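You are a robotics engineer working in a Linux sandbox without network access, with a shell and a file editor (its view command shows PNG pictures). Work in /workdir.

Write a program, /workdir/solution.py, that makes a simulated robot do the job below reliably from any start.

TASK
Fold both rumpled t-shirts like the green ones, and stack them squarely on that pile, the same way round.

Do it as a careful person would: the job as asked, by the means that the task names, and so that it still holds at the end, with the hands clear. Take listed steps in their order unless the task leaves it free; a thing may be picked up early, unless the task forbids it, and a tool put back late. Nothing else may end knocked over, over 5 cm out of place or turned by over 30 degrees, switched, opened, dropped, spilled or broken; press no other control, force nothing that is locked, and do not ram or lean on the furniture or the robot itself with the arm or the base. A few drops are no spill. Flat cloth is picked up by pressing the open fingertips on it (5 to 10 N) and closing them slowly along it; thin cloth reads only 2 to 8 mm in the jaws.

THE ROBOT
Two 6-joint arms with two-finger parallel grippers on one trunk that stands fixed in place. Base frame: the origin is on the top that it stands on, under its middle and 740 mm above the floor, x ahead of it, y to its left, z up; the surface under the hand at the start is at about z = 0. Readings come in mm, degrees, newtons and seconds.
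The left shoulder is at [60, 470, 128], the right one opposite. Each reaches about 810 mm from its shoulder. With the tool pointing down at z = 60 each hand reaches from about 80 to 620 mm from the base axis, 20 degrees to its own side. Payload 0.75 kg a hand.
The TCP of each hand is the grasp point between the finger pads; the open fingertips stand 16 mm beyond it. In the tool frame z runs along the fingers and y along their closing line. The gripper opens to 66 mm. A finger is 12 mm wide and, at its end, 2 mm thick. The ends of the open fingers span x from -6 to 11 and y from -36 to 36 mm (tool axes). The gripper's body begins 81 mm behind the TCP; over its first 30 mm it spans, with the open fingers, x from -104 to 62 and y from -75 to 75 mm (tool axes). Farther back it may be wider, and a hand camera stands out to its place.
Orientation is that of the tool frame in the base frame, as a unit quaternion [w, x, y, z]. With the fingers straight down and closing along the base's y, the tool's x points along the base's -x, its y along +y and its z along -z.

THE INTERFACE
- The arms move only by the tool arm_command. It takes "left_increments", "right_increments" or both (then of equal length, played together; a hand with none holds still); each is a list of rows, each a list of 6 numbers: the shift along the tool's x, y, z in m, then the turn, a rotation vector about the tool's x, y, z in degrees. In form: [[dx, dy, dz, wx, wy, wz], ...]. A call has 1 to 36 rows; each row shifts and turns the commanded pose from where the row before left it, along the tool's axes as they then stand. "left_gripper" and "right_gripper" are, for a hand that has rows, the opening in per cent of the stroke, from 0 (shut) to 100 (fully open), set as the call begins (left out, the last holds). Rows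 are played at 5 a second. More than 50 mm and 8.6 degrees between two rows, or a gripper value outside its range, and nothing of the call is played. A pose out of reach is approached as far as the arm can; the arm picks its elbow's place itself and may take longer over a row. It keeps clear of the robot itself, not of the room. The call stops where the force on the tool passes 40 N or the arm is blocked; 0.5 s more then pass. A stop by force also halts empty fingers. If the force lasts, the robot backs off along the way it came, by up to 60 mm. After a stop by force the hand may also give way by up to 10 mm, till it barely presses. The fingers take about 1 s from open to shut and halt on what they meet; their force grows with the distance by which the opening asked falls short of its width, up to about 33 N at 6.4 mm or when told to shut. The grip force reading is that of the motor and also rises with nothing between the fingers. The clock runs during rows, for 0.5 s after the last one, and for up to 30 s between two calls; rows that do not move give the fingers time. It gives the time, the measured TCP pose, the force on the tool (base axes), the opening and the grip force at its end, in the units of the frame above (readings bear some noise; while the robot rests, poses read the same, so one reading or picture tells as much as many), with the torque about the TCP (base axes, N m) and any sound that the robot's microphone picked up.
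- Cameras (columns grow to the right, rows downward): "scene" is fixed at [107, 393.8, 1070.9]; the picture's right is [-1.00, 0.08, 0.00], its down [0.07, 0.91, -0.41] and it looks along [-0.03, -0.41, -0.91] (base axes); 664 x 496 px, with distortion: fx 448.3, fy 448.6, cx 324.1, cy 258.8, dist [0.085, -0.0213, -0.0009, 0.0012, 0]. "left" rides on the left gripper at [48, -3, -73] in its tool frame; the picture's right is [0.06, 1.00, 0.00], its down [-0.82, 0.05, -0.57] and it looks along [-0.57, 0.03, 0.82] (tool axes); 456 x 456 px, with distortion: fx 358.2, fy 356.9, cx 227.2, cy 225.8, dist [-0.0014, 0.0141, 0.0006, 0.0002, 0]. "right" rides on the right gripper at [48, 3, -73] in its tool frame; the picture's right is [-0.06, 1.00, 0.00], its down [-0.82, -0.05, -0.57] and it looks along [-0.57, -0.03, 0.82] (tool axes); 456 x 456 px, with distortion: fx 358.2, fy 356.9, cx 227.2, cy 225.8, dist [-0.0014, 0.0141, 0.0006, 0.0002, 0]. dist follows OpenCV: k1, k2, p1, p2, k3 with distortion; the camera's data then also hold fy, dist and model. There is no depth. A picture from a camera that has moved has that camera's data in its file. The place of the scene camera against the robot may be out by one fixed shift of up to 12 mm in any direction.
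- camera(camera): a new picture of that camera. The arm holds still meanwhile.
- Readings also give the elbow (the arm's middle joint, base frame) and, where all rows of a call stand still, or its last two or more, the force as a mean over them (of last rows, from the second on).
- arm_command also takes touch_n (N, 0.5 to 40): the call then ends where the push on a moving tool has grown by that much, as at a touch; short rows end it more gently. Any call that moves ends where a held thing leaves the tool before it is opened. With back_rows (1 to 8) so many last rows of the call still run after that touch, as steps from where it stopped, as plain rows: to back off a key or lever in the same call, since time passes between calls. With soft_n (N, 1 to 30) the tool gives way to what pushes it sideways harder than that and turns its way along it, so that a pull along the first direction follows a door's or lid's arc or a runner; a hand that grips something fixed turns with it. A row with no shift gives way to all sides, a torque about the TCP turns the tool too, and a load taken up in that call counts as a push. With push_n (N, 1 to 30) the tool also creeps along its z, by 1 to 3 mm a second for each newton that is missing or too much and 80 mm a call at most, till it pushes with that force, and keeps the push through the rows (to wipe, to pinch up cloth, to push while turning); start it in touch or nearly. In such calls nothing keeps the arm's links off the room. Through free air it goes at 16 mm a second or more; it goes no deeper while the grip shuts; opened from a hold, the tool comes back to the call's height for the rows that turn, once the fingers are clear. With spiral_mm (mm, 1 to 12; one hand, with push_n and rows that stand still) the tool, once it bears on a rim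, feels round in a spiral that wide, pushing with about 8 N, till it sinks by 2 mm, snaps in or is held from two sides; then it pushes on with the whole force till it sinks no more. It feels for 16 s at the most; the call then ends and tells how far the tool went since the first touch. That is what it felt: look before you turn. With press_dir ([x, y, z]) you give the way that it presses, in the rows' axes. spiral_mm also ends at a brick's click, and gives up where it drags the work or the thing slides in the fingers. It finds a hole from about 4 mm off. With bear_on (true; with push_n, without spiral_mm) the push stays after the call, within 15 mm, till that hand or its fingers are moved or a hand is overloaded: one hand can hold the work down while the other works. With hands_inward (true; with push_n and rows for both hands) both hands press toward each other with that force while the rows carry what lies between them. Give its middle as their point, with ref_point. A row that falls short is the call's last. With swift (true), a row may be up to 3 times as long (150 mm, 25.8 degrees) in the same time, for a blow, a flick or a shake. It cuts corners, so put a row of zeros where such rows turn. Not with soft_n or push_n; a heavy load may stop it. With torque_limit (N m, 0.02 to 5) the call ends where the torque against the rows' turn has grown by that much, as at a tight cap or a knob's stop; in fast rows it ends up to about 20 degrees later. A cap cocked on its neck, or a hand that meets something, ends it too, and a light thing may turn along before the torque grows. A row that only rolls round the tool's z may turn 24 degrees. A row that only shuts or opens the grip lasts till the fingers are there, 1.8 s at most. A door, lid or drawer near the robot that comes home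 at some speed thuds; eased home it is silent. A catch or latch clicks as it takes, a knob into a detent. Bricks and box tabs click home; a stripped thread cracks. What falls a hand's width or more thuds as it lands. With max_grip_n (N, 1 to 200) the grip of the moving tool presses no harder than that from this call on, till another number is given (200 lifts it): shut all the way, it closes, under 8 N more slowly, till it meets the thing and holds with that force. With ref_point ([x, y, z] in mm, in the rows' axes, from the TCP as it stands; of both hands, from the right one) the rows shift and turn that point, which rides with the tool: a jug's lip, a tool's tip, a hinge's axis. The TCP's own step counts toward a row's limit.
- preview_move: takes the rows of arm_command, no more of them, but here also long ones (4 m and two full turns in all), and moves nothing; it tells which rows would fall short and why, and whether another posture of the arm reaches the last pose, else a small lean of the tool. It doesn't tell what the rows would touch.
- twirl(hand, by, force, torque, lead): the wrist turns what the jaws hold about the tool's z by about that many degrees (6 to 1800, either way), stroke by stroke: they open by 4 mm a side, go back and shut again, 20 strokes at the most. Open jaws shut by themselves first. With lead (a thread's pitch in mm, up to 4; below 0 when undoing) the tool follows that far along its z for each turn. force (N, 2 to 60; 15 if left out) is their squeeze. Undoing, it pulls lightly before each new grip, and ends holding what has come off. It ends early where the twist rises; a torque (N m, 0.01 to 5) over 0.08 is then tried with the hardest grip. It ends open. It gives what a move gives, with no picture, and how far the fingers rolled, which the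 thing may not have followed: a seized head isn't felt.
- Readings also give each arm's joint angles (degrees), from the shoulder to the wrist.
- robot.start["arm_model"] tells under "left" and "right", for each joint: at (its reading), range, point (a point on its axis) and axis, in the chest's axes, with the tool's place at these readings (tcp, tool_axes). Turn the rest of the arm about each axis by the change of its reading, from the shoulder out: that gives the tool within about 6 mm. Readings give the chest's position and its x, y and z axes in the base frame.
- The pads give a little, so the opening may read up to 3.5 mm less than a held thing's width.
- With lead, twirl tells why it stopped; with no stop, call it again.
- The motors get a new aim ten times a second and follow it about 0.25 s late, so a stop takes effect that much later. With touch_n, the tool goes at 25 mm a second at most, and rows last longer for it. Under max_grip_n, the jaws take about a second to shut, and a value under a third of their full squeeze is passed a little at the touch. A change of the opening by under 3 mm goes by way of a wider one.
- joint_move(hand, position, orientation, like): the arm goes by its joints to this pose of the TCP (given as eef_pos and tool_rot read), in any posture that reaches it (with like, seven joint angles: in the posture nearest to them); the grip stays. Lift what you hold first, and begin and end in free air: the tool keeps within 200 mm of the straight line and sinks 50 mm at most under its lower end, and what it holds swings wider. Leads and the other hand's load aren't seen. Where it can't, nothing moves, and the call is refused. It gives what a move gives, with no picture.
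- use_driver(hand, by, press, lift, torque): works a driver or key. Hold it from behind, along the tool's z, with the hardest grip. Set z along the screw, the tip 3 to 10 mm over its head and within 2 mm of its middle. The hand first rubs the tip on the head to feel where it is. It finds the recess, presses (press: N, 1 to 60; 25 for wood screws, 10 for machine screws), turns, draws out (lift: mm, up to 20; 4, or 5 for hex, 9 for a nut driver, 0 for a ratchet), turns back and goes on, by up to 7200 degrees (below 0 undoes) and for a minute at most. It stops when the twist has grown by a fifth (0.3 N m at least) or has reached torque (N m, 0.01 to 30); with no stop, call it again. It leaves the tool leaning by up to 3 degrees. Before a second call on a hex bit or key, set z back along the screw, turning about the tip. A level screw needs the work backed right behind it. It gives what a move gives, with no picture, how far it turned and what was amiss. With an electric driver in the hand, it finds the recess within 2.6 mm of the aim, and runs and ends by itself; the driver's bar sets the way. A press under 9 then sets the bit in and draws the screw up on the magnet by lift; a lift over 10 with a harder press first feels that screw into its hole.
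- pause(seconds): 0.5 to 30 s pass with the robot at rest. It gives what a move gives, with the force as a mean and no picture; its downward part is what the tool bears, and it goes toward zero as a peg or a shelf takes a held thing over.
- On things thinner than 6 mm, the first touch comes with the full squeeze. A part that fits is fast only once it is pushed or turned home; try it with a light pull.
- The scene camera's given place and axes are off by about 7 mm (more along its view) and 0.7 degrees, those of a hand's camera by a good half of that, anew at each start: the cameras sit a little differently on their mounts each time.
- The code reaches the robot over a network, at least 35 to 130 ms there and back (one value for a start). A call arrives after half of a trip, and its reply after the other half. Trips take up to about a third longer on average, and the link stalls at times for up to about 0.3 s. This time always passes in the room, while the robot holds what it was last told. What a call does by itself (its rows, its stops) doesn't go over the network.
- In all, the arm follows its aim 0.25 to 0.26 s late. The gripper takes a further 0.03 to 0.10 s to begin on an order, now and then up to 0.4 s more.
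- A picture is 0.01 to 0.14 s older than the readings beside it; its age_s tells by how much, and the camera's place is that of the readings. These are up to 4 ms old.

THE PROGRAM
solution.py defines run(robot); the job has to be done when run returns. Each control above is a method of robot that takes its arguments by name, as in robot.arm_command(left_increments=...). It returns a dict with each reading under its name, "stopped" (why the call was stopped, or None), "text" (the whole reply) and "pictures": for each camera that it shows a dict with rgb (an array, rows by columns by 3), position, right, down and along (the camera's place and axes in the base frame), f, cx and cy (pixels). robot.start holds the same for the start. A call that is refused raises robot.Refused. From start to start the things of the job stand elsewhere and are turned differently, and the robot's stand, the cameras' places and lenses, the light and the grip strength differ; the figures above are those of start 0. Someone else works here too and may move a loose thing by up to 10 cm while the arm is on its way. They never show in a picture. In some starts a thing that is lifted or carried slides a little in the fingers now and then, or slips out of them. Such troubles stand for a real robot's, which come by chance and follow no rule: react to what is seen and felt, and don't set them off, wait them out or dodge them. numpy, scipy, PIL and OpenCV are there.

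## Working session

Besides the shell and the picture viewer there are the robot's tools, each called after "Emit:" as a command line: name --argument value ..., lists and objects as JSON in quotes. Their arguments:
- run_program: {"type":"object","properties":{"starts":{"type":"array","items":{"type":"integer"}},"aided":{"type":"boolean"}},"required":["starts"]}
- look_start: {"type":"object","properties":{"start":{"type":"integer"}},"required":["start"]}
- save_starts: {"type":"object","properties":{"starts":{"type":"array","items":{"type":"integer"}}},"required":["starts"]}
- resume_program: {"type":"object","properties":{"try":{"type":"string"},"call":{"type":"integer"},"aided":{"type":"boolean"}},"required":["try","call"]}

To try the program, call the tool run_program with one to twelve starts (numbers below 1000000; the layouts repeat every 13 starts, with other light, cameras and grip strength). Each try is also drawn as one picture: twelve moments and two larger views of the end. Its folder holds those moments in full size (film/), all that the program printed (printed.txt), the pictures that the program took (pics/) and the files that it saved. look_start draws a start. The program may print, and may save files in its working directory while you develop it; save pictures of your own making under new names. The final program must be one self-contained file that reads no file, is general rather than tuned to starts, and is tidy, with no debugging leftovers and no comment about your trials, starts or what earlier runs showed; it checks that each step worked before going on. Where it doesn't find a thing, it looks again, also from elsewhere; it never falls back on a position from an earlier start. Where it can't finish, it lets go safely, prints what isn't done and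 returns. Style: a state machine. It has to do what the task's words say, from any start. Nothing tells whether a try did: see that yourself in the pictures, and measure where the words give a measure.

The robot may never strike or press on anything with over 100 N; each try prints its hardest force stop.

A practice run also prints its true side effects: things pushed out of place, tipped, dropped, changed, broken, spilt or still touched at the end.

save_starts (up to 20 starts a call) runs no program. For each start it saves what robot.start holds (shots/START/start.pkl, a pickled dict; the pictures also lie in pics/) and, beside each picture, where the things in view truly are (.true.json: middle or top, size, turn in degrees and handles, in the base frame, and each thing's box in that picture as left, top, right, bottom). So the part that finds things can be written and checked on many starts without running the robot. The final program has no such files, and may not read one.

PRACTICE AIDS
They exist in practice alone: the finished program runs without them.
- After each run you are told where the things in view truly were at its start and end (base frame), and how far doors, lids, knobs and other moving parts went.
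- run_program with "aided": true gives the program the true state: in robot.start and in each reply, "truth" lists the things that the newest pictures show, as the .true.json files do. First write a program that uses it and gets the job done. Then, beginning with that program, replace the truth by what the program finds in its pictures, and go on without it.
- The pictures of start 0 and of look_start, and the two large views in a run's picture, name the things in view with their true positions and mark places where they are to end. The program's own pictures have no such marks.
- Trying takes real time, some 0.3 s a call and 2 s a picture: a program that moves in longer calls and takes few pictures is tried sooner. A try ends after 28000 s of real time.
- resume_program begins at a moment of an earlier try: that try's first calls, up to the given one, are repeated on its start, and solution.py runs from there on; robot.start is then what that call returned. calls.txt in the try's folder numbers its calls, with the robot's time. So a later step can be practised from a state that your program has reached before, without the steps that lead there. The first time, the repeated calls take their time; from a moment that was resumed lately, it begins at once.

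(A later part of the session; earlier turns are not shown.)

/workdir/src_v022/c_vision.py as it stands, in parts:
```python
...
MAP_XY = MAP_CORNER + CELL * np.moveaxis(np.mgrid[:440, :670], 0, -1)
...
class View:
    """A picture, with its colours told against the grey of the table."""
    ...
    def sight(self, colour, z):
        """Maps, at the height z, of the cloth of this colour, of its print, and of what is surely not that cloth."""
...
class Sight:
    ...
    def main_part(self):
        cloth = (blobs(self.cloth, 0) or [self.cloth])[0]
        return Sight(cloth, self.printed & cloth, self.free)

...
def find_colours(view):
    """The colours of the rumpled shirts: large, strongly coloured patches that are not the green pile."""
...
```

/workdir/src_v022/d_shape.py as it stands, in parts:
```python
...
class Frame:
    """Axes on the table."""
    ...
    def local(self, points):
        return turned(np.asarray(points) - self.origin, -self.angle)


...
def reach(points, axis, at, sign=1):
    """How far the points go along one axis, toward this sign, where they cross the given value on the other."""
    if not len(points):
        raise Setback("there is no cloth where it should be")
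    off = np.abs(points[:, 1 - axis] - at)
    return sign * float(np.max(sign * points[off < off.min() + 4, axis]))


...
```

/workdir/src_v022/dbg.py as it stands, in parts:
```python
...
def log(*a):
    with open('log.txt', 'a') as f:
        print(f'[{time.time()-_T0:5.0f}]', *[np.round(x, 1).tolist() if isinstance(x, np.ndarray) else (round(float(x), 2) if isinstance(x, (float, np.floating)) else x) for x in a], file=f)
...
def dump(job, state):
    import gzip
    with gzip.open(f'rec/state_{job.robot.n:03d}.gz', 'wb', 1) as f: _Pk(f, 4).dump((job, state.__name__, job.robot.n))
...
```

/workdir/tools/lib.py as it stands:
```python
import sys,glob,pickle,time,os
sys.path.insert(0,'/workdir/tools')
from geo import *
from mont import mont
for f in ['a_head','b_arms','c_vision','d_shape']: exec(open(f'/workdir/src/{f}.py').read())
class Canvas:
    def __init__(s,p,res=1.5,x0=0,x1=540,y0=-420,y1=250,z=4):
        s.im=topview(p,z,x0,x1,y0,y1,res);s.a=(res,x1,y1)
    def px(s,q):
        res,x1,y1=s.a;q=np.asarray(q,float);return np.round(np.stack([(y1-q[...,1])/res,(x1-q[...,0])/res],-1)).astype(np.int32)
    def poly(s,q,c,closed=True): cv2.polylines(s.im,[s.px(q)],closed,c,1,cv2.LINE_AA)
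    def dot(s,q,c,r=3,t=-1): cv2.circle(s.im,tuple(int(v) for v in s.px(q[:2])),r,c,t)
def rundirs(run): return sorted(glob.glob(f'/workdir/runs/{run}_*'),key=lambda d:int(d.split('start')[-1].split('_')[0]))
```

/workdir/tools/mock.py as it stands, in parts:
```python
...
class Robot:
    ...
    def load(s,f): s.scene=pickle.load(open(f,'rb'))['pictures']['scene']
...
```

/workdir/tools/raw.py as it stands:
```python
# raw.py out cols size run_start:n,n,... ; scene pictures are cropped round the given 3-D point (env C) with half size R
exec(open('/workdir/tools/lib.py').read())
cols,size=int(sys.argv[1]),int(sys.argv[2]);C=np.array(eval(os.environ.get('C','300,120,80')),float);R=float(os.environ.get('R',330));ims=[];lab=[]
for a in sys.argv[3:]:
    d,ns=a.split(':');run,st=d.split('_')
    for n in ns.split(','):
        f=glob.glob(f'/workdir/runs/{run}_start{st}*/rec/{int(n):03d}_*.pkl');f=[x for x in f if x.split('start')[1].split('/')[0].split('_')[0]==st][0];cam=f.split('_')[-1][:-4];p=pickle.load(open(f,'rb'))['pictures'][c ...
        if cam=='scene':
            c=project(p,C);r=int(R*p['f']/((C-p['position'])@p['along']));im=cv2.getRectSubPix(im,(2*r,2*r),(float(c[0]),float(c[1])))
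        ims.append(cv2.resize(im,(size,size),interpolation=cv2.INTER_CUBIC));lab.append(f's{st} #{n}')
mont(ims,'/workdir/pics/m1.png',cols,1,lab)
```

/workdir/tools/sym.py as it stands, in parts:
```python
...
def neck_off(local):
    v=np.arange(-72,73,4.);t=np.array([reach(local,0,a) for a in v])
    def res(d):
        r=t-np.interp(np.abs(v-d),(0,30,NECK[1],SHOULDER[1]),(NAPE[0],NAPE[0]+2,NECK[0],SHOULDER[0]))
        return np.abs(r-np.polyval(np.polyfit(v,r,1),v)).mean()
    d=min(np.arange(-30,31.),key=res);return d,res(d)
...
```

View /workdir/pics/m1.png

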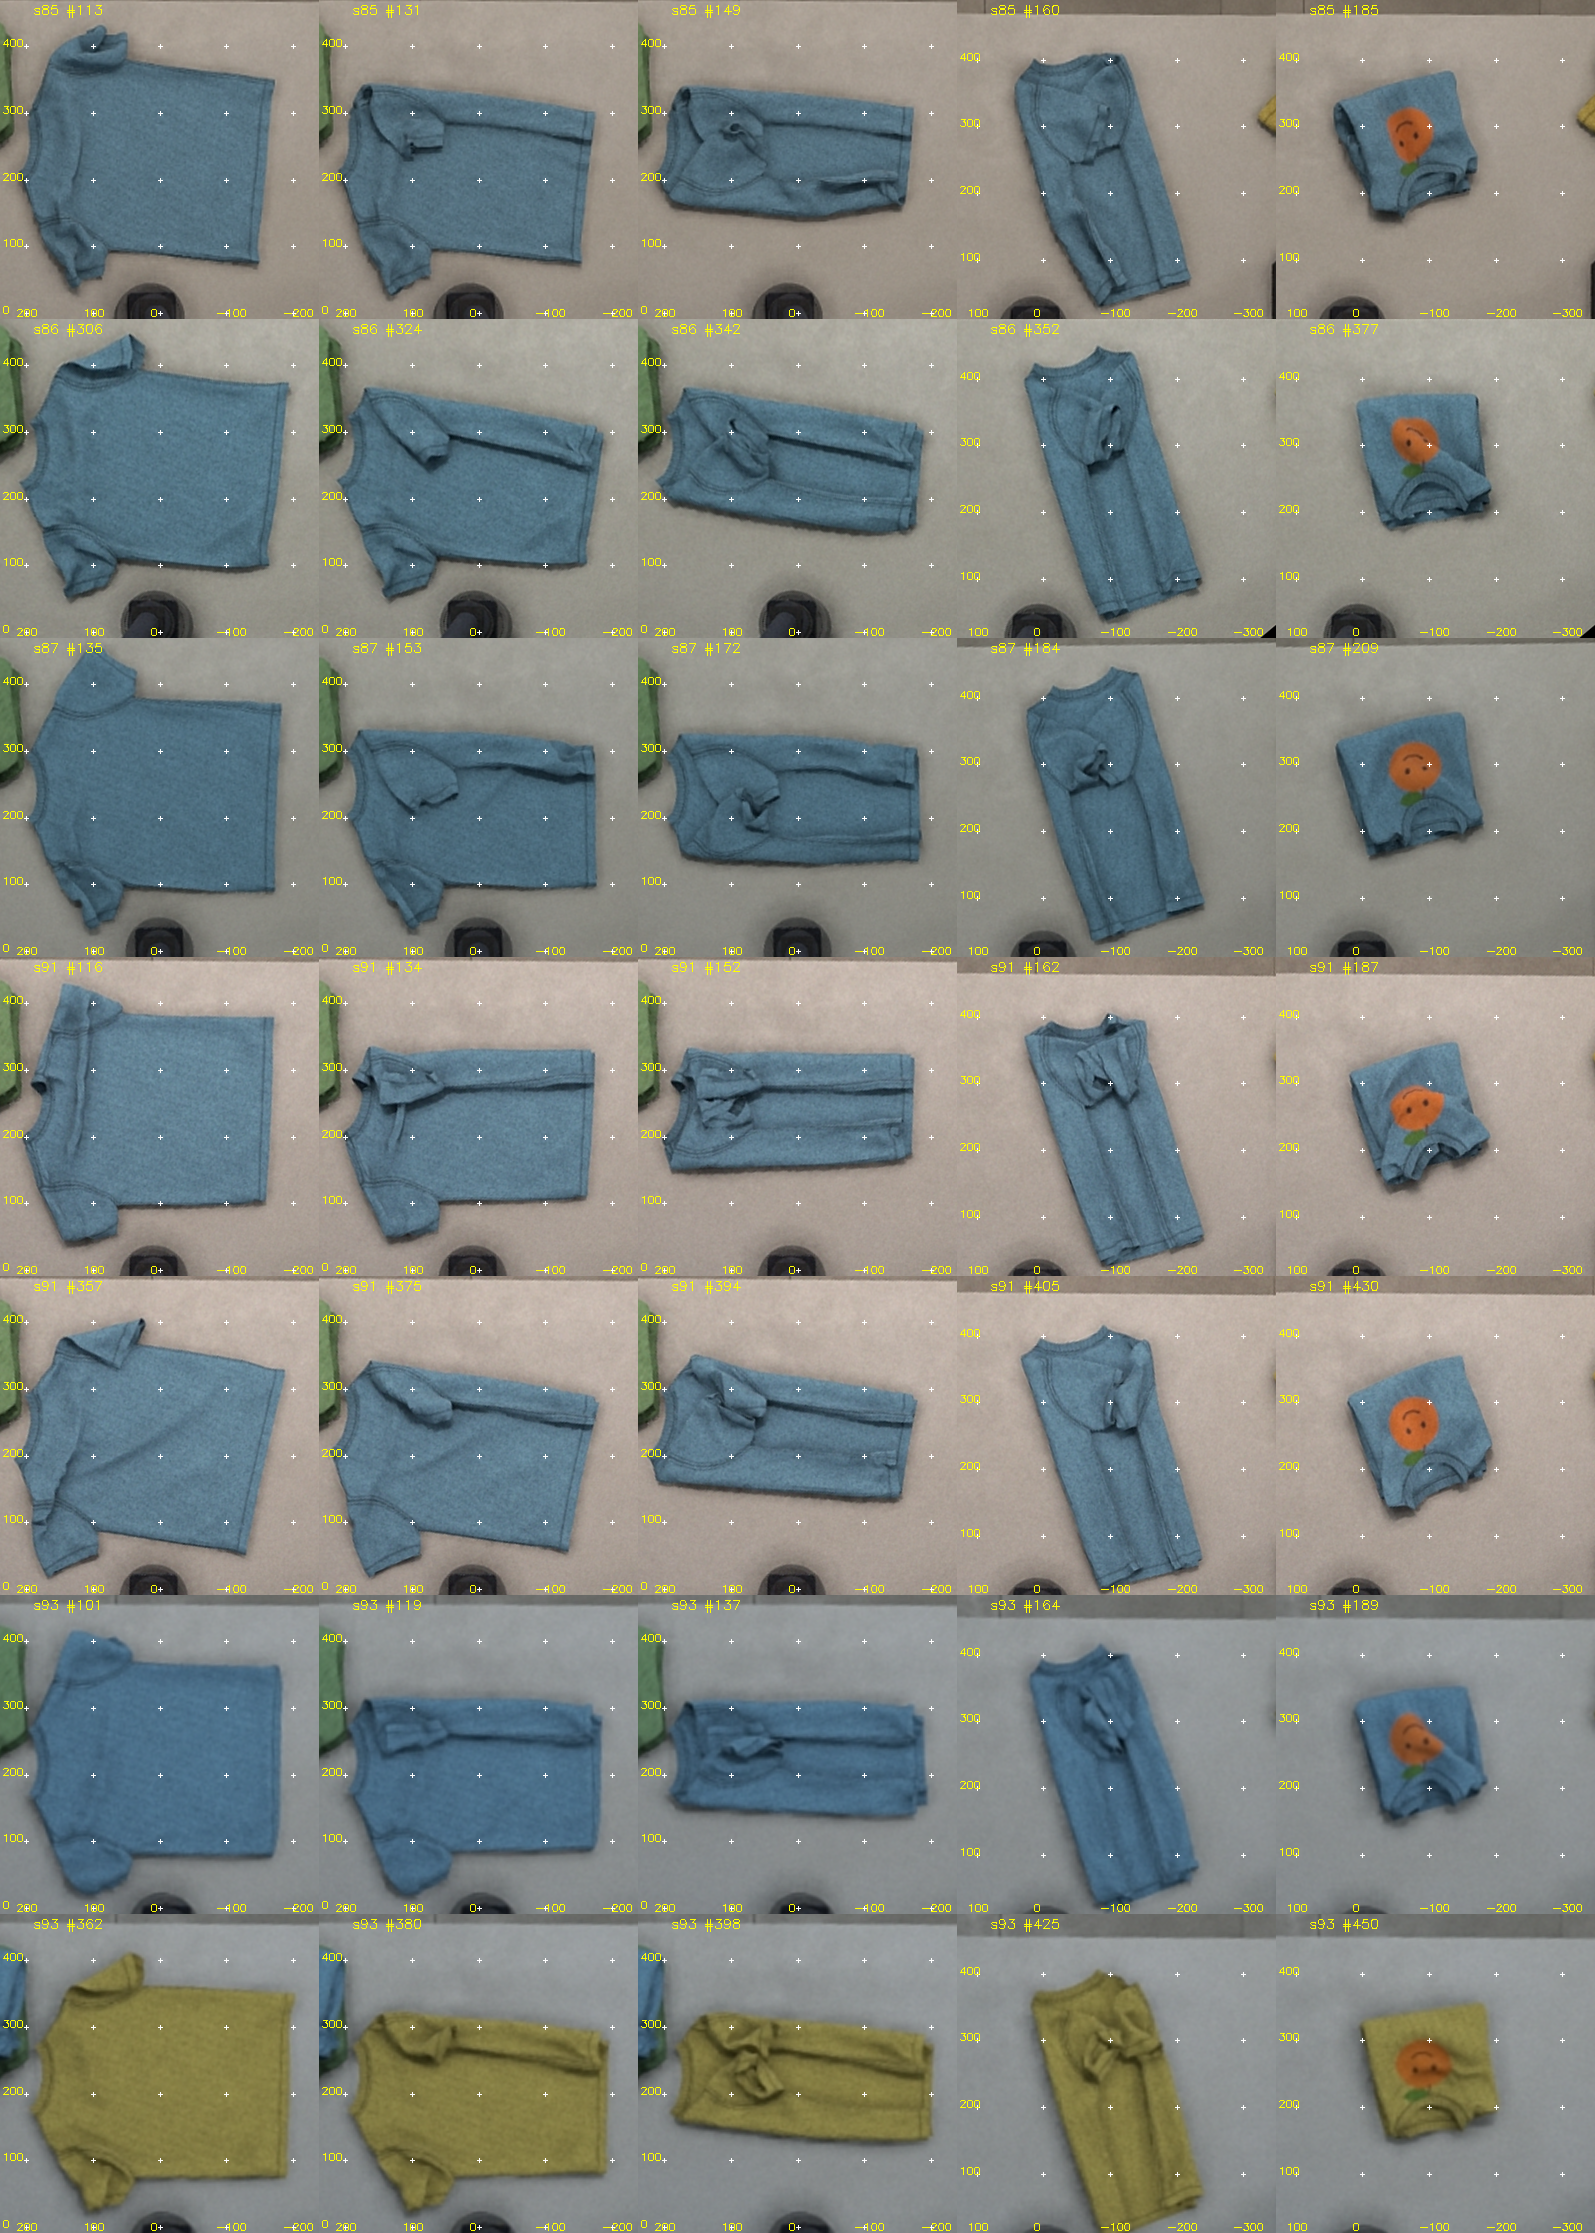

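```bash
cd /workdir; cat > /tmp/r4.py <<'E'
import glob,re,sys
rows=[]
for d in sorted(glob.glob('/workdir/runs/02[12]_*')):
    op=None;last=None
    for l in open(d+'/log.txt'):
        if 'open?' in l: op=l
        if '] strip' in l: strip=l
        if 'flaw?' in l: fl=l.split('flaw?')[1].strip()
        if '] packet' in l:
            m=re.search(r'open\? (\S+).*collar (\S+) widths (\[.*?\]) lengths (\[.*?\]) sleeves (\[.*?\])',op)
            e=eval(re.search(r'\[\[.*\]\]',strip)[0]);w=[round(a-b) for a,b in zip(*e)]
            last=[float(m[1]),d[-2:],round(float(m[2])),round(min(eval(m[3]))),[round(x) for x in eval(m[4])],[round(x) for x in eval(m[5])],w,fl,l.strip()[-10:]];rows.append(last)
        if '] stacked' in l: last+=[fl,l.strip()[-12:]]
for r in sorted(rows): print(*r)
E
python /tmp/r4.py; cat /tmp/q3.py
```

```text
0.86 95 23 276 [355, 352] [45, 21] [170, 167, 162, 162, 165] [[-11.8, 3.9]] 0.92  0.97 None [[-11.5, -2.5]] 0.94 98 [[]] None
0.87 81 33 282 [368, 374] [27, 26] [167, 176, 170, 165, 161] [[-13.3, 10.3]] 0.74  0.98 None [[-10.0, 5.7]] 0.92 98 [[]] None
0.87 85 21 280 [364, 362] [59, 46] [150, 170, 181, 177, 177] [[-6.4, 17.5]] 0.73  0.96 None [[-4.8, 36.4]] 0.9 e green ones
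0.88 91 25 280 [360, 366] [81, 33] [164, 168, 173, 178, 189] [[-0.7, 10.9]] 0.89  0.97 None [[2.7, 28.7]] 0.93 e green ones
0.89 91 23 278 [363, 359] [55, 43] [160, 166, 167, 169, 178] [[-13.5, 1.9]] 0.74  0.97 None [[-15.2, 6.6]] 0.72 s not smooth
0.89 94 28 284 [368, 366] [58, 48] [162, 161, 162, 159, 158] [[-15.1, -6.8]] 0.89  0.98 None [[-17.3, -2.7]] 0.98 96 [[]] None
0.9 84 29 277 [361, 360] [78, 53] [162, 166, 166, 168, 172] [[-10.8, -4.8]] 0.64 not smooth
0.9 84 35 279 [370, 368] [65, 83] [169, 178, 176, 173, 169] [[-13.6, 11.6]] 0.94  0.98 None [[-7.8, 22.8]] 0.89 97 [[]] None
0.9 86 30 278 [380, 376] [63, 49] [165, 167, 170, 168, 170] [[-4.6, 5.4]] 0.83  0.97 None [[-16.6, 25.9]] 0.88 e green ones
0.91 78 40 281 [355, 373] [46, 74] [186, 182, 178, 169, 164] [[-9.0, 18.6]] 0.84  0.99 None [[-9.0, 18.6]] 0.84  on the pile
0.91 87 37 282 [369, 378] [62, 71] [174, 183, 187, 185, 185] [[-17.3, 21.0]] 0.96  0.98 None [[-17.3, 21.0]] 0.96  on the pile
0.91 89 36 288 [381, 370] [31, 65] [172, 169, 168, 165, 170] [[-11.0, 3.6]] 0.95  0.99 None [[-4.1, 10.1]] 0.94 98 [[]] None
0.91 89 37 283 [376, 381] [52, 66] [163, 170, 170, 170, 169] [[-13.4, 9.0]] 0.9  0.98 None [[-8.6, 11.3]] 0.99 98 [[]] None
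0.91 90 31 278 [377, 379] [47, 44] [168, 166, 161, 153, 149] [[-2.0, 3.0]] 0.88  0.98 None [[-10.0, 8.4]] 0.87 97 [[]] None
0.91 93 29 278 [365, 373] [56, 46] [159, 167, 168, 161, 156] [[-15.3, -7.4]] 0.73  0.97 None [[-7.1, -0.2]] 0.84 95 [[]] None
0.91 93 38 278 [386, 384] [51, 48] [167, 173, 177, 175, 168] [[-12.3, 13.9]] 0.85  0.97 None [[-8.4, 18.9]] 0.93 96 [[]] None
0.91 94 37 281 [380, 377] [61, 45] [165, 167, 167, 167, 164] [[-7.9, 2.4]] 0.87  0.98 None [[-4.4, 17.1]] 0.95 97 [[]] None
0.92 72 35 282 [379, 384] [61, 61] [172, 180, 178, 179, 182] [[-4.7, 37.3]] 0.91 green ones [[-4.7, 37.3]] 0.91  on the pile
0.92 83 40 280 [386, 384] [35, 62] [158, 159, 157, 154, 158] [[-4.8, -4.9]] 0.75  0.99 None [[-9.0, 3.8]] 0.86 97 [[]] None
0.92 90 38 280 [379, 382] [47, 58] [159, 163, 166, 167, 166] [[-0.5, 0.7]] 0.95  0.98 None [[-0.5, 0.7]] 0.95  on the pile
0.92 92 37 276 [377, 376] [75, 80] [160, 159, 156, 164, 167] [[-11.6, -3.8]] 0.91  0.98 None [[-4.6, -1.2]] 0.94 98 [[]] None
0.93 73 28 288 [378, 365] [52, 61] [159, 163, 163, 163, 168] [[-8.2, -3.6]] 0.58 not smooth [[-13.6, -1.0]] 0.66 s not smooth
0.93 76 41 279 [378, 386] [73, 60] [160, 167, 176, 178, 172] [[-11.9, 8.7]] 0.8  0.97 None [[-10.0, 16.4]] 0.88 98 [[]] None
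0.93 92 40 277 [379, 374] [81, 79] [158, 161, 160, 164, 166] [[-9.5, -7.1]] 0.93  0.99 None [[-6.1, 6.0]] 0.94 98 [[]] None
0.93 95 39 271 [373, 384] [80, 44] [164, 169, 171, 171, 177] [[-9.9, 4.4]] 0.93  0.98 None [[-1.8, 6.0]] 0.93 97 [[]] None
0.94 82 38 283 [386, 385] [86, 40] [168, 173, 170, 171, 170] [[-10.0, 6.7]] 0.92  0.99 None [[-12.6, 13.6]] 0.96 98 [[]] None
0.94 84 34 281 [380, 382] [82, 32] [166, 166, 169, 164, 168] [[-10.6, 1.2]] 0.85  0.99 None [[-7.0, 9.6]] 0.87 98 [[]] None
0.94 88 35 278 [379, 378] [63, 77] [166, 165, 165, 160, 163] [[-0.8, -3.0]] 0.95  0.98 None [[-0.5, 2.3]] 0.92 98 [[]] None
0.95 77 37 283 [386, 386] [60, 83] [175, 170, 170, 167, 164] [[-1.5, 7.2]] 0.9  0.99 None [[-6.5, 14.3]] 0.9 97 [[]] None
0.95 80 35 292 [386, 381] [78, 74] [171, 170, 172, 166, 165] [[-2.1, 2.3]] 0.91  0.99 None [[-10.5, 8.7]] 0.95 97 [[]] None
0.96 75 38 280 [385, 384] [78, 76] [168, 168, 163, 163, 164] [[-5.9, 3.0]] 0.97  0.99 None [[-11.1, 14.8]] 0.92 97 [[]] None
0.96 88 39 289 [386, 386] [51, 82] [169, 170, 168, 164, 162] [[-8.4, 2.6]] 0.93  0.98 None [[-8.6, 7.6]] 0.87 97 [[]] None
0.96 90 39 284 [385, 384] [78, 76] [154, 156, 156, 161, 164] [[-1.9, -6.3]] 0.81  0.99 None [[-24.4, -2.0]] 0.8 e green ones
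import glob,re,sys
rows=[]
for run in sys.argv[1:]:
  for d in sorted(glob.glob(f'/workdir/runs/{run}_*')):
    last=None;pend=None
    for l in open(d+'/log.txt'):
        if 'SETBACK' in l: pend=None
        if 'open?' in l:
            m=re.search(r'open\? (\S+) \[.*?\] (\S+) print (\S+) collar (\S+) widths (\[.*?\]) lengths (\[.*?\]) sleeves (\[.*?\])',l);v=[eval(x) for x in m.groups()]
            if pend: rows.append((pend[0][2]>500,run,d[-2:],round(pend[0][1]),pend[1],pend[2],v[0],round(v[3]),round(min(v[4])),round(min(v[5])),[round(x) for x in v[6]]));pend=None
            last=v
        if 'spread hold' in l: pend=[last,round(float(l.split('hold')[1].split()[0])),[]]
        if pend and 'pinched' in l: pend[2].append(float(l.split()[-1]))
for r in sorted(rows): print(*r)
```

```bash
cd /workdir; cat > /tmp/q4.py <<'E'
import glob,re,sys
rows=[]
f=lambda v:f"{v[0]:.2f} c{v[3]:.0f} w{min(v[4]):.0f} l{min(v[5]):.0f} s{[round(x) for x in v[6]]}"
for run in sys.argv[1:]:
  for d in sorted(glob.glob(f'/workdir/runs/{run}_*')):
    last=None;pend=None
    for l in open(d+'/log.txt'):
        if 'SETBACK' in l: pend=None
        if 'open?' in l:
            m=re.search(r'open\? (\S+) \[.*?\] (\S+) print (\S+) collar (\S+) widths (\[.*?\]) lengths (\[.*?\]) sleeves (\[.*?\])',l);v=[eval(x) for x in m.groups()]
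            if pend and pend[0][2]<500: rows.append((round(v[3]),run,d[-2:],pend[3],round(pend[0][1]),f(pend[0]),pend[1],pend[2],'->',f(v)))
            pend=None;last=v
        m=re.search(r'#(\d+) ',l)
        if m: n=m[1]
        if 'spread hold' in l: pend=[last,round(float(l.split('hold')[1].split()[0])),[],n]
        if pend and 'pinched' in l: pend[2].append(float(l.split()[-1]))
for r in sorted(rows): print(*r[1:])
E
python /tmp/q4.py 021 022
```

```text
021 74 185 -7 0.84 c31 w274 l356 s[46, 63] 118 [2.8, 2.8] -> 0.83 c19 w263 l326 s[60, 42]
022 85 93 75 0.80 c23 w279 l338 s[72, 81] 118 [2.5, 1.9] -> 0.87 c21 w280 l362 s[59, 46]
022 91 337 -9 0.86 c34 w282 l353 s[43, 40] 118 [2.9, 2.2] -> 0.88 c25 w280 l360 s[81, 33]
022 84 111 -9 0.84 c36 w266 l353 s[74, 50] 118 [3.0, 2.5] -> 0.90 c29 w277 l360 s[78, 53]
022 85 460 -3 0.90 c29 w278 l375 s[46, 45] 130 [2.5, 2.2] -> 0.89 c30 w270 l359 s[53, 76]
022 86 286 1 0.82 c35 w252 l337 s[25, 27] 123 [2.5, 2.2] -> 0.90 c30 w278 l376 s[63, 49]
022 87 80 75 0.91 c32 w278 l370 s[79, 84] 130 [2.2, 1.8] -> 0.87 c31 w279 l367 s[74, 5]
022 87 428 1 0.85 c36 w282 l352 s[80, 84] 118 [2.2, 2.2] -> 0.91 c32 w279 l374 s[79, 47]
022 84 254 -2 0.87 c31 w276 l364 s[77, 43] 119 [2.5, 2.2] -> 0.94 c34 w281 l380 s[82, 32]
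021 72 125 -2 0.88 c29 w264 l369 s[45, 41] 130 [2.2, 2.6] -> 0.92 c35 w282 l379 s[61, 61]
021 80 64 177 0.92 c36 w297 l369 s[92, 86] 130 [3.0, 2.4] -> 0.95 c35 w292 l381 s[78, 74]
022 84 452 -2 0.91 c40 w272 l388 s[41, 46] 130 [2.8, 2.5] -> 0.90 c35 w279 l368 s[65, 83]
022 85 315 -3 0.87 c32 w275 l366 s[21, 43] 130 [2.2, 1.9] -> 0.91 c35 w278 l378 s[80, 63]
022 88 157 -2 0.87 c33 w266 l375 s[24, 48] 130 [2.8, 3.0] -> 0.94 c35 w278 l378 s[63, 77]
022 89 61 -179 0.89 c39 w290 l360 s[80, 84] 118 [2.2, 2.6] -> 0.91 c36 w288 l370 s[31, 65]
021 77 123 3 0.94 c38 w283 l374 s[81, 85] 130 [2.5, 2.3] -> 0.95 c37 w283 l386 s[60, 83]
022 87 115 -8 0.92 c32 w277 l374 s[74, 67] 130 [2.5, 2.2] -> 0.91 c37 w282 l369 s[62, 71]
022 89 263 -2 0.88 c31 w268 l368 s[61, 44] 128 [2.4, 2.6] -> 0.91 c37 w283 l376 s[52, 66]
022 92 423 -9 0.95 c39 w282 l382 s[84, 75] 130 [3.0, 2.2] -> 0.92 c37 w276 l376 s[75, 80]
022 94 117 -4 0.91 c39 w267 l378 s[50, 45] 130 [2.5, 2.5] -> 0.91 c37 w281 l377 s[61, 45]
021 75 132 -1 0.94 c35 w284 l385 s[68, 52] 130 [2.4, 2.8] -> 0.96 c38 w280 l384 s[78, 76]
021 82 111 -6 0.89 c38 w272 l382 s[82, 15] 128 [2.3, 2.7] -> 0.94 c38 w283 l385 s[86, 40]
022 90 457 -5 0.89 c35 w272 l378 s[54, 38] 130 [2.2, 2.2] -> 0.92 c38 w280 l379 s[47, 58]
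022 93 342 -1 0.83 c34 w248 l314 s[43, 39] 118 [2.6, 3.5] -> 0.91 c38 w278 l384 s[51, 48]
021 79 197 -12 0.88 c33 w286 l358 s[79, 86] 122 [2.1, 2.1] -> 0.95 c39 w284 l384 s[84, 67]
022 88 404 -3 0.92 c38 w283 l384 s[40, 43] 130 [2.3, 2.3] -> 0.96 c39 w289 l386 s[51, 82]
022 90 253 -8 0.91 c36 w280 l383 s[36, 31] 130 [2.2, 2.5] -> 0.96 c39 w284 l384 s[78, 76]
022 95 293 0 0.82 c32 w280 l342 s[26, 76] 118 [2.2, 2.2] -> 0.93 c39 w271 l373 s[80, 44]
021 78 112 -1 0.86 c35 w272 l371 s[47, 43] 130 [2.6, 2.6] -> 0.91 c40 w281 l355 s[46, 74]
021 83 128 -1 0.83 c35 w248 l341 s[24, 35] 130 [2.3, 2.6] -> 0.92 c40 w280 l384 s[35, 62]
022 86 491 -14 0.95 c39 w288 l392 s[83, 33] 130 [2.2, 2.3] -> 0.91 c40 w282 l376 s[40, 60]
022 92 225 -5 0.89 c37 w272 l378 s[81, 39] 130 [2.4, 2.3] -> 0.93 c40 w277 l374 s[81, 79]
021 76 92 1 0.89 c34 w274 l372 s[40, 38] 130 [2.7, 2.4] -> 0.93 c41 w279 l378 s[73, 60]
```

```bash
cd /workdir; cat > /tmp/r1.py <<'E'
exec(open('/workdir/tools/sym.py').read().split('rows=[]')[0])
rows=[]
R=lambda F,p,sg,u:sg*reach(F.local(p),1,u,sg)
for rn in sys.argv[1:]:
  for d in sorted(glob.glob(f'/workdir/runs/{rn}_*')):
    cols=find_colours(View(pickle.load(open(sorted(glob.glob(d+'/rec/*scene.pkl'))[0],'rb'))['pictures']['scene']));cols.sort(key=lambda c:c[0]);k=-1
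    fr=[];cur=None
    for l in open(d+'/log.txt'):
        m=re.search(r'#(\d+) pic scene',l)
        if m: n=int(m[1])
        if 'STATE' in l: cur=l.split()[-1]
        if 'STATE next_shirt' in l: k+=1
        m=re.search(r'\] pile \[.*?\] \S+ \[\S+ (\S+)\]',l)
        if m: c=float(m[1])/2-(rn=='020');c1=c+7*(rn=='022')
        if 'other side' in l: c2=c+np.clip(c-np.mean(eval(l.split('side')[1])),-6,8)
        if '] crease' in l: c2=c+eval(l.split('crease')[1])[1]
        m=re.search(r'collar (\S+).*lengths (\[.*?\]) sleeves (.*)',l)
        if m: col,ln,sl=float(m[1]),min(eval(m[2])),eval(m[3])
        m=re.search(r'\] (frame|strip) (\[.*?\]) (\S+)',l)
        if not m: continue
        F=Frame(eval(m[2]),float(m[3]));s=View(pickle.load(open(f'{d}/rec/{n:03d}_scene.pkl','rb'))['pictures']['scene']).sight(cols[k],4).main_part();pts=MAP_XY[s.cloth]
        if m[1]=='frame': fr.append((F,pts))
        elif cur=='swing_strip':
            (F1,p1),(F2,p2)=fr[-2:];p3=pts
            n1,n2,n3=neck_off(F1.local(p1)),neck_off(F2.local(p2)),neck_off(F2.local(p3))
            rows.append(dict(res=max(n1[1],n2[1],n3[1]),col=col,ln=ln,sn=sl[0],sf=sl[1],c1=c1,c2=c2,n1=n1[0],n2=n2[0],far=R(F2,p3,-1,320)+n3[0],near=R(F2,p3,1,320)-n3[0],far2=R(F2,p2,-1,320)+n2[0],f2=R(F2,p2,-1,320),mid1=(R(F1,p1,1,200)-R(F1,p1,-1,200))/2,**{f'w{u}':R(F2,p3,1,u)+R(F2,p3,-1,u) for u in (200,320)}))
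pickle.dump(rows,open('/tmp/folds.pkl','wb'))
E
python /tmp/r1.py 020 021 022
cat > /tmp/r2.py <<'E'
import pickle,numpy as np
A=pickle.load(open('/tmp/folds.pkl','rb'))
for T in ([t for t in A if t['res']<3],[t for t in A if t['res']<3 and t['col']>=31 and t['ln']>=367]):
  g=lambda k:np.array([eval(k,{},t) for t in T]);print(len(T),len([t for t in A if t['col']>=31 and t['ln']>=367]))
  for y,xs in (('far2','c1'),('far2','c1 n1'),('far2','c1 mid1'),('far2','c1 n1 sf'),('near','c2-n2'),('near','c2-n2 sn'),('w320','c2+f2'),('w320','c2+f2 sn'),('w200','c2+f2 sn'),('(far-near)/2','c1')):
    X=np.array([g(x) for x in xs.split()]).T;m=X.mean(0);k=np.linalg.lstsq(X-m,g(y)-g(y).mean(),rcond=None)[0]
    print(y,xs,'mean',g(y).mean().round(1),m.round(1),'sd',g(y).std().round(1),'k',k.round(2),'resid',(g(y)-(X-m)@k).std().round(1))
E
python /tmp/r2.py; grep -c TIGHT runs/022*/log.txt | tr '\n' ' '; grep -h TIGHT runs/022*/log.txt | awk '{print $NF}' | sort -n | head -5
```

```text
59 43
far2 c1 mean 81.1 [87.5] sd 7.4 k [1.15] resid 6.0
far2 c1 n1 mean 81.1 [87.5  3.6] sd 7.4 k [1.18 0.38] resid 5.3
far2 c1 mid1 mean 81.1 [87.5 -0.3] sd 7.4 k [1.17 0.42] resid 5.9
far2 c1 n1 sf mean 81.1 [87.5  3.6 60.8] sd 7.4 k [ 1.16  0.39 -0.04] resid 5.2
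near c2-n2 mean 89.9 [95.9] sd 11.6 k [0.96] resid 7.9
near c2-n2 sn mean 89.9 [95.9 63.2] sd 11.6 k [ 0.98 -0.05] resid 7.8
w320 c2+f2 mean 172.0 [177.] sd 9.5 k [0.97] resid 7.2
w320 c2+f2 sn mean 172.0 [177.   63.2] sd 9.5 k [ 0.97 -0.01] resid 7.2
w200 c2+f2 sn mean 172.4 [177.   63.2] sd 7.3 k [ 0.2  -0.08] resid 7.0
(far-near)/2 c1 mean -3.9 [87.5] sd 9.3 k [1.32] resid 7.8
37 43
far2 c1 mean 79.8 [87.6] sd 7.7 k [1.14] resid 6.2
far2 c1 n1 mean 79.8 [87.6  2.8] sd 7.7 k [1.18 0.44] resid 5.4
far2 c1 mid1 mean 79.8 [87.6 -0.2] sd 7.7 k [1.15 0.64] resid 6.0
far2 c1 n1 sf mean 79.8 [87.6  2.8 62.6] sd 7.7 k [ 1.18  0.44 -0.02] resid 5.3
near c2-n2 mean 90.2 [96.9] sd 10.2 k [0.86] resid 6.8
near c2-n2 sn mean 90.2 [96.9 64.8] sd 10.2 k [ 0.87 -0.01] resid 6.8
w320 c2+f2 mean 170.8 [176.7] sd 7.5 k [0.79] resid 5.9
w320 c2+f2 sn mean 170.8 [176.7  64.8] sd 7.5 k [0.79 0.01] resid 5.9
w200 c2+f2 sn mean 172.3 [176.7  64.8] sd 7.2 k [ 0.12 -0.06] resid 7.2
(far-near)/2 c1 mean -4.8 [87.6] sd 8.6 k [1.08] resid 7.5
runs/022_start84/log.txt:0 runs/022_start85/log.txt:2 runs/022_start86/log.txt:0 runs/022_start87/log.txt:0 runs/022_start88/log.txt:1 runs/022_start89/log.txt:0 runs/022_start90/log.txt:0 runs/022_start91/log.txt:0 runs/022_start92/log.txt:0 runs/022_start93/log.txt:0 runs/022_start94/log.txt:0 runs/022_start95/log.txt:1 -43.25
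-29.59
-8.61
-1.76
```

```bash
cd /workdir; grep -B7 -A4 "TIGHT" runs/022_start85/log.txt | cut -c1-190; grep -B3 -A2 "TIGHT" runs/022_start{88,95}/log.txt -h | cut -c1-190
```

```text
[ 3123]    #323 t=453.5 r n=18 p=[372.9, -157.3, 375.8] F=[0.2, 1.0, 0.7] o=1.8 ff=32.9  
[ 3135]    #324 t=455.3 l n=5 p=[91.6, -213.7, 348.7] F=[-0.1, 2.7, 0.2] o=2.2 ff=33.0  
[ 3135]    #324 t=455.3 r n=5 p=[354.5, -256.3, 355.2] F=[2.1, 2.6, 2.1] o=1.8 ff=32.8  
[ 3135]    traced {'left': [-2, -1, 5, 0, -38, 0], 'right': [-2, 1, 2, 0, 0, 0]}
[ 3146]    #325 t=456.9 l n=5 p=[89.4, -152.4, 264.9] F=[0.5, -0.8, -1.0] o=2.2 ff=33.5  
[ 3146]    #325 t=456.9 r n=5 p=[353.0, -183.9, 268.1] F=[1.1, 0.6, 1.4] o=1.8 ff=33.0  
[ 3146]    traced {'left': [0, 4, 0, -1, -8, 0], 'right': [2, 4, -6, 0, -1, 0]}
[ 3146]    TIGHT -1.76
[ 3162]    #326 t=459.1 l n=8 p=[106.4, 78.9, 149.8] F=[0.3, -3.5, 1.7] o=2.2 ff=32.8  
[ 3162]    #326 t=459.1 r n=8 p=[377.0, 57.8, 134.2] F=[-3.1, -5.1, 0.2] o=1.8 ff=32.8  
[ 3162]    traced {'left': [-1, -3, -3, 0, 0, 0], 'right': [1, 1, 8, 0, 1, 0]}
[ 3171]    #327 t=460.3 l n=3 p=[110.0, 116.7, 79.1] F=[0.2, -0.2, 2.0] o=2.2 ff=33.2  
--
[ 3393]    #366 t=505.6 r n=3 p=[36.2, 99.8, 6.4] F=[1.7, -2.5, 7.0] o=34.5 ff=0.5 push_n=6 
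[ 3393] contact left miss [-2.2, 1.6] z 2.8 F 13.4
[ 3393] contact right miss [5.4, -6.6] z -9.3 F 7.0
[ 3405]    #367 t=507.1 l n=4 p=[292.4, 145.0, 18.8] F=[-0.1, -0.2, 12.8] o=5.1 ff=6.9 left_gripper=0 right_gripper=0 
[ 3405]    #367 t=507.1 r n=4 p=[34.4, 101.0, 6.0] F=[0.8, -0.2, 7.5] o=4.2 ff=6.3 left_gripper=0 right_gripper=0 
[ 3405] pinched left miss [12.1, -0.6] 2.79 5.1
[ 3405] pinched right miss [9.8, 8.9] -9.69 4.2
[ 3405]    TIGHT -8.61
[ 3443]    #368 t=511.2 l n=15 p=[270.7, 91.6, 347.8] F=[-1.5, -9.5, -3.3] o=2.7 ff=32.9  
[ 3443]    #368 t=511.2 r n=15 p=[287.2, -248.1, 345.7] F=[-0.2, 14.0, -2.8] o=2.5 ff=32.6  
[ 3450]    #369 t=512.3 l n=7 p=[261.1, 84.4, 345.9] F=[-1.1, -5.6, -3.0] o=2.7 ff=33.1 touch_n=7 STOP stopped in row 3 (left hand): the force on the tool changed by as much as was asked; th
[ 3450]    #369 t=512.3 r n=7 p=[280.4, -241.5, 347.4] F=[0.0, 6.0, 0.0] o=2.2 ff=33.2 touch_n=7 STOP stopped in row 3 (left hand): the force on the tool changed by as much as was asked; the
[  189] contact left miss [-0.5, 0.9] z 4.59 F 10.6
[  199]    #36 t=48.8 l n=4 p=[-21.9, 200.8, 20.5] F=[3.3, -2.5, 14.7] o=2.5 ff=26.3 left_gripper=0 
[  199] pinched left miss [-14.4, 24.0] 4.48 2.5
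[  199]    TIGHT -29.59
[  233]    #37 t=52.8 l n=16 p=[286.9, -149.3, 497.2] F=[-2.4, 5.9, -4.0] o=2.8 ff=26.1 swift=True 
[  233]    #37 t=52.8 r n=16 p=[381.9, -471.7, 209.0] F=[2.9, -0.4, 1.1] o=55.2 ff=0.1 swift=True 
--
[  170] contact left miss [0.2, 2.3] z -0.32 F 15.8
[  209]    #36 t=47.9 l n=4 p=[-34.9, 186.0, 15.6] F=[3.0, -0.3, 11.5] o=3.3 ff=10.7 left_gripper=0 
[  209] pinched left miss [-10.0, 24.5] -0.42 3.3
[  209]    TIGHT -43.25
[  242]    #37 t=51.8 l n=16 p=[284.4, -145.4, 495.2] F=[-0.7, 4.2, -2.3] o=3.1 ff=10.1 swift=True 
[  242]    #37 t=51.8 r n=16 p=[382.7, -469.3, 212.0] F=[-0.1, 0.5, -1.3] o=55.2 ff=0.0 swift=True 
```

```bash
cd /workdir; awk '/#100 /,/#130 /' runs/022_start86/log.txt | grep -v resync | cut -c1-170 | head -60; python tools/raw.py 4 480 022_86:80,101,103,112,114,121,123,128 022_85:353,358,376,378 2>&1 | tail -1
```

```text
[ 1135]    #100 t=165.8 l n=4 p=[349.0, 335.1, 209.1] F=[2.6, -1.7, -0.8] o=22.1 ff=0.1 swift=True 
[ 1135]    #100 t=165.8 r n=4 p=[358.8, -580.4, 270.4] F=[-0.7, 0.3, -2.2] o=22.3 ff=0.1 swift=True 
[ 1137]    #101 pic scene
[ 1137] look 29264.0 0.22
[ 1137] STATE unfurl
[ 1138] pinch {'left': [395.0, 503.0, 22.0, 34.0, 0.0, 0.0]} 409.8
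[ 1175]    #102 t=169.1 l n=9 p=[399.4, 502.4, 73.5] F=[-0.6, -0.7, 1.7] o=44.3 ff=0.0 swift=True left_gripper=67 
[ 1176]    #103 pic scene
[ 1177] SETBACK Missed('the shirt has been moved')
[ 1177] STATE recover
[ 1181]    #104 pic scene
[ 1193]    #105 t=170.7 l n=1 p=[399.0, 502.3, 72.9] F=[0.9, 0.1, 1.3] o=44.3 ff=0.0 left_gripper=68 right_gripper=68 
[ 1193]    #105 t=170.7 r n=1 p=[361.1, -580.1, 274.1] F=[-2.0, 0.6, -1.0] o=45.4 ff=0.0 left_gripper=68 right_gripper=68 
[ 1205]    #106 t=171.7 l n=2 p=[396.7, 501.7, 136.3] F=[0.2, 0.1, -2.6] o=44.3 ff=0.1  
[ 1205]    #106 t=171.7 r n=2 p=[361.5, -580.2, 347.1] F=[-2.8, 0.9, -3.4] o=45.4 ff=0.0  
[ 1205] STATE assess
[ 1221]    #107 t=173.4 l n=5 p=[381.8, 469.8, 207.4] F=[-0.4, -0.1, -2.2] o=44.3 ff=0.1 swift=True 
[ 1221]    #107 t=173.4 r n=5 p=[383.8, -469.8, 211.6] F=[3.5, 0.0, 1.4] o=45.4 ff=0.0 swift=True 
[ 1223]    #108 pic scene
[ 1223] look 41824.0 0.18
[ 1256]    #109 t=175.9 l n=8 p=[169.6, 168.8, 208.2] F=[1.7, -2.8, 0.5] o=44.3 ff=0.4 swift=True 
[ 1256]    #109 t=175.9 r n=8 p=[361.2, -579.5, 270.9] F=[-1.8, 0.9, -2.3] o=45.4 ff=0.1 swift=True 
[ 1258]    #110 pic scene
[ 1258] look 25532.0 0.29
[ 1279]    #111 t=178.0 l n=6 p=[348.3, 334.7, 208.7] F=[-2.0, 1.4, -1.7] o=44.3 ff=0.1 swift=True 
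[ 1279]    #111 t=178.0 r n=6 p=[351.8, -335.7, 215.2] F=[0.4, 1.2, 1.1] o=45.4 ff=0.0 swift=True 
[ 1281]    #112 pic scene
[ 1281] look 38304.0 0.3
[ 1281] STATE unfurl
[ 1282] pinch {'left': [387.0, 527.0, 22.0, 38.0, 0.0, 0.0]} 409.8
[ 1326]    #113 t=181.6 l n=10 p=[395.8, 513.1, 72.9] F=[-0.9, -9.7, 7.3] o=44.3 ff=0.1 swift=True left_gripper=67 
[ 1328]    #114 pic scene
[ 1329] SETBACK Missed('the shirt has been moved')
[ 1329] STATE recover
[ 1333]    #115 pic scene
[ 1343]    #116 t=182.7 l n=1 p=[395.8, 513.1, 72.4] F=[-0.6, -6.8, 5.2] o=44.3 ff=0.0 left_gripper=68 right_gripper=68 
[ 1343]    #116 t=182.7 r n=1 p=[352.6, -333.5, 211.3] F=[0.6, -0.9, 1.6] o=45.4 ff=0.0 left_gripper=68 right_gripper=68 
[ 1356]    #117 t=183.7 l n=2 p=[388.4, 511.7, 129.9] F=[0.4, -7.4, -6.9] o=44.3 ff=0.1  
[ 1356]    #117 t=183.7 r n=2 p=[351.8, -333.7, 280.0] F=[-2.2, -1.4, -2.3] o=45.4 ff=0.1  
[ 1356] STATE assess
[ 1376]    #118 t=185.6 l n=6 p=[384.0, 468.8, 205.1] F=[0.0, 0.0, -2.6] o=44.3 ff=0.2 swift=True 
[ 1376]    #118 t=185.6 r n=6 p=[384.0, -469.1, 204.8] F=[2.7, 0.1, 1.4] o=45.4 ff=0.0 swift=True 
[ 1378]    #119 pic scene
[ 1379] look 48640.0 0.12
[ 1407]    #120 t=188.2 l n=8 p=[167.7, 168.5, 209.3] F=[1.0, -2.9, 0.5] o=44.3 ff=0.1 swift=True 
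[ 1407]    #120 t=188.2 r n=8 p=[361.1, -578.9, 270.0] F=[-1.8, 0.6, -1.3] o=45.4 ff=0.0 swift=True 
[ 1408]    #121 pic scene
[ 1408] look 27172.0 0.25
[ 1408] STATE unfurl
[ 1409] pinch {'left': [341.0, 255.0, 22.0, -101.0, 0.0, 0.0]} 318.85
[ 1432]    #122 t=190.9 l n=7 p=[342.3, 251.5, 70.2] F=[0.3, 0.5, 2.1] o=44.3 ff=0.0 swift=True left_gripper=67 
[ 1434]    #123 pic scene
[ 1434] SETBACK Missed('the shirt has been moved')
[ 1434] STATE recover
[ 1439]    #124 pic scene
[ 1448]    #125 t=192.1 l n=1 p=[342.4, 251.7, 68.9] F=[1.2, -0.4, 1.8] o=44.3 ff=0.0 left_gripper=68 right_gripper=68 
[ 1448]    #125 t=192.1 r n=1 p=[361.9, -579.8, 272.3] F=[-2.5, 1.2, -3.2] o=45.4 ff=0.1 left_gripper=68 right_gripper=68 
[ 1457]    #126 t=193.1 l n=2 p=[339.3, 253.2, 132.7] F=[0.4, -0.4, -2.3] o=44.3 ff=0.1  
[ 1457]    #126 t=193.1 r n=2 p=[361.9, -580.3, 347.6] F=[-2.7, 1.2, -2.6] o=45.4 ff=0.0  
[ 1457] STATE assess
```

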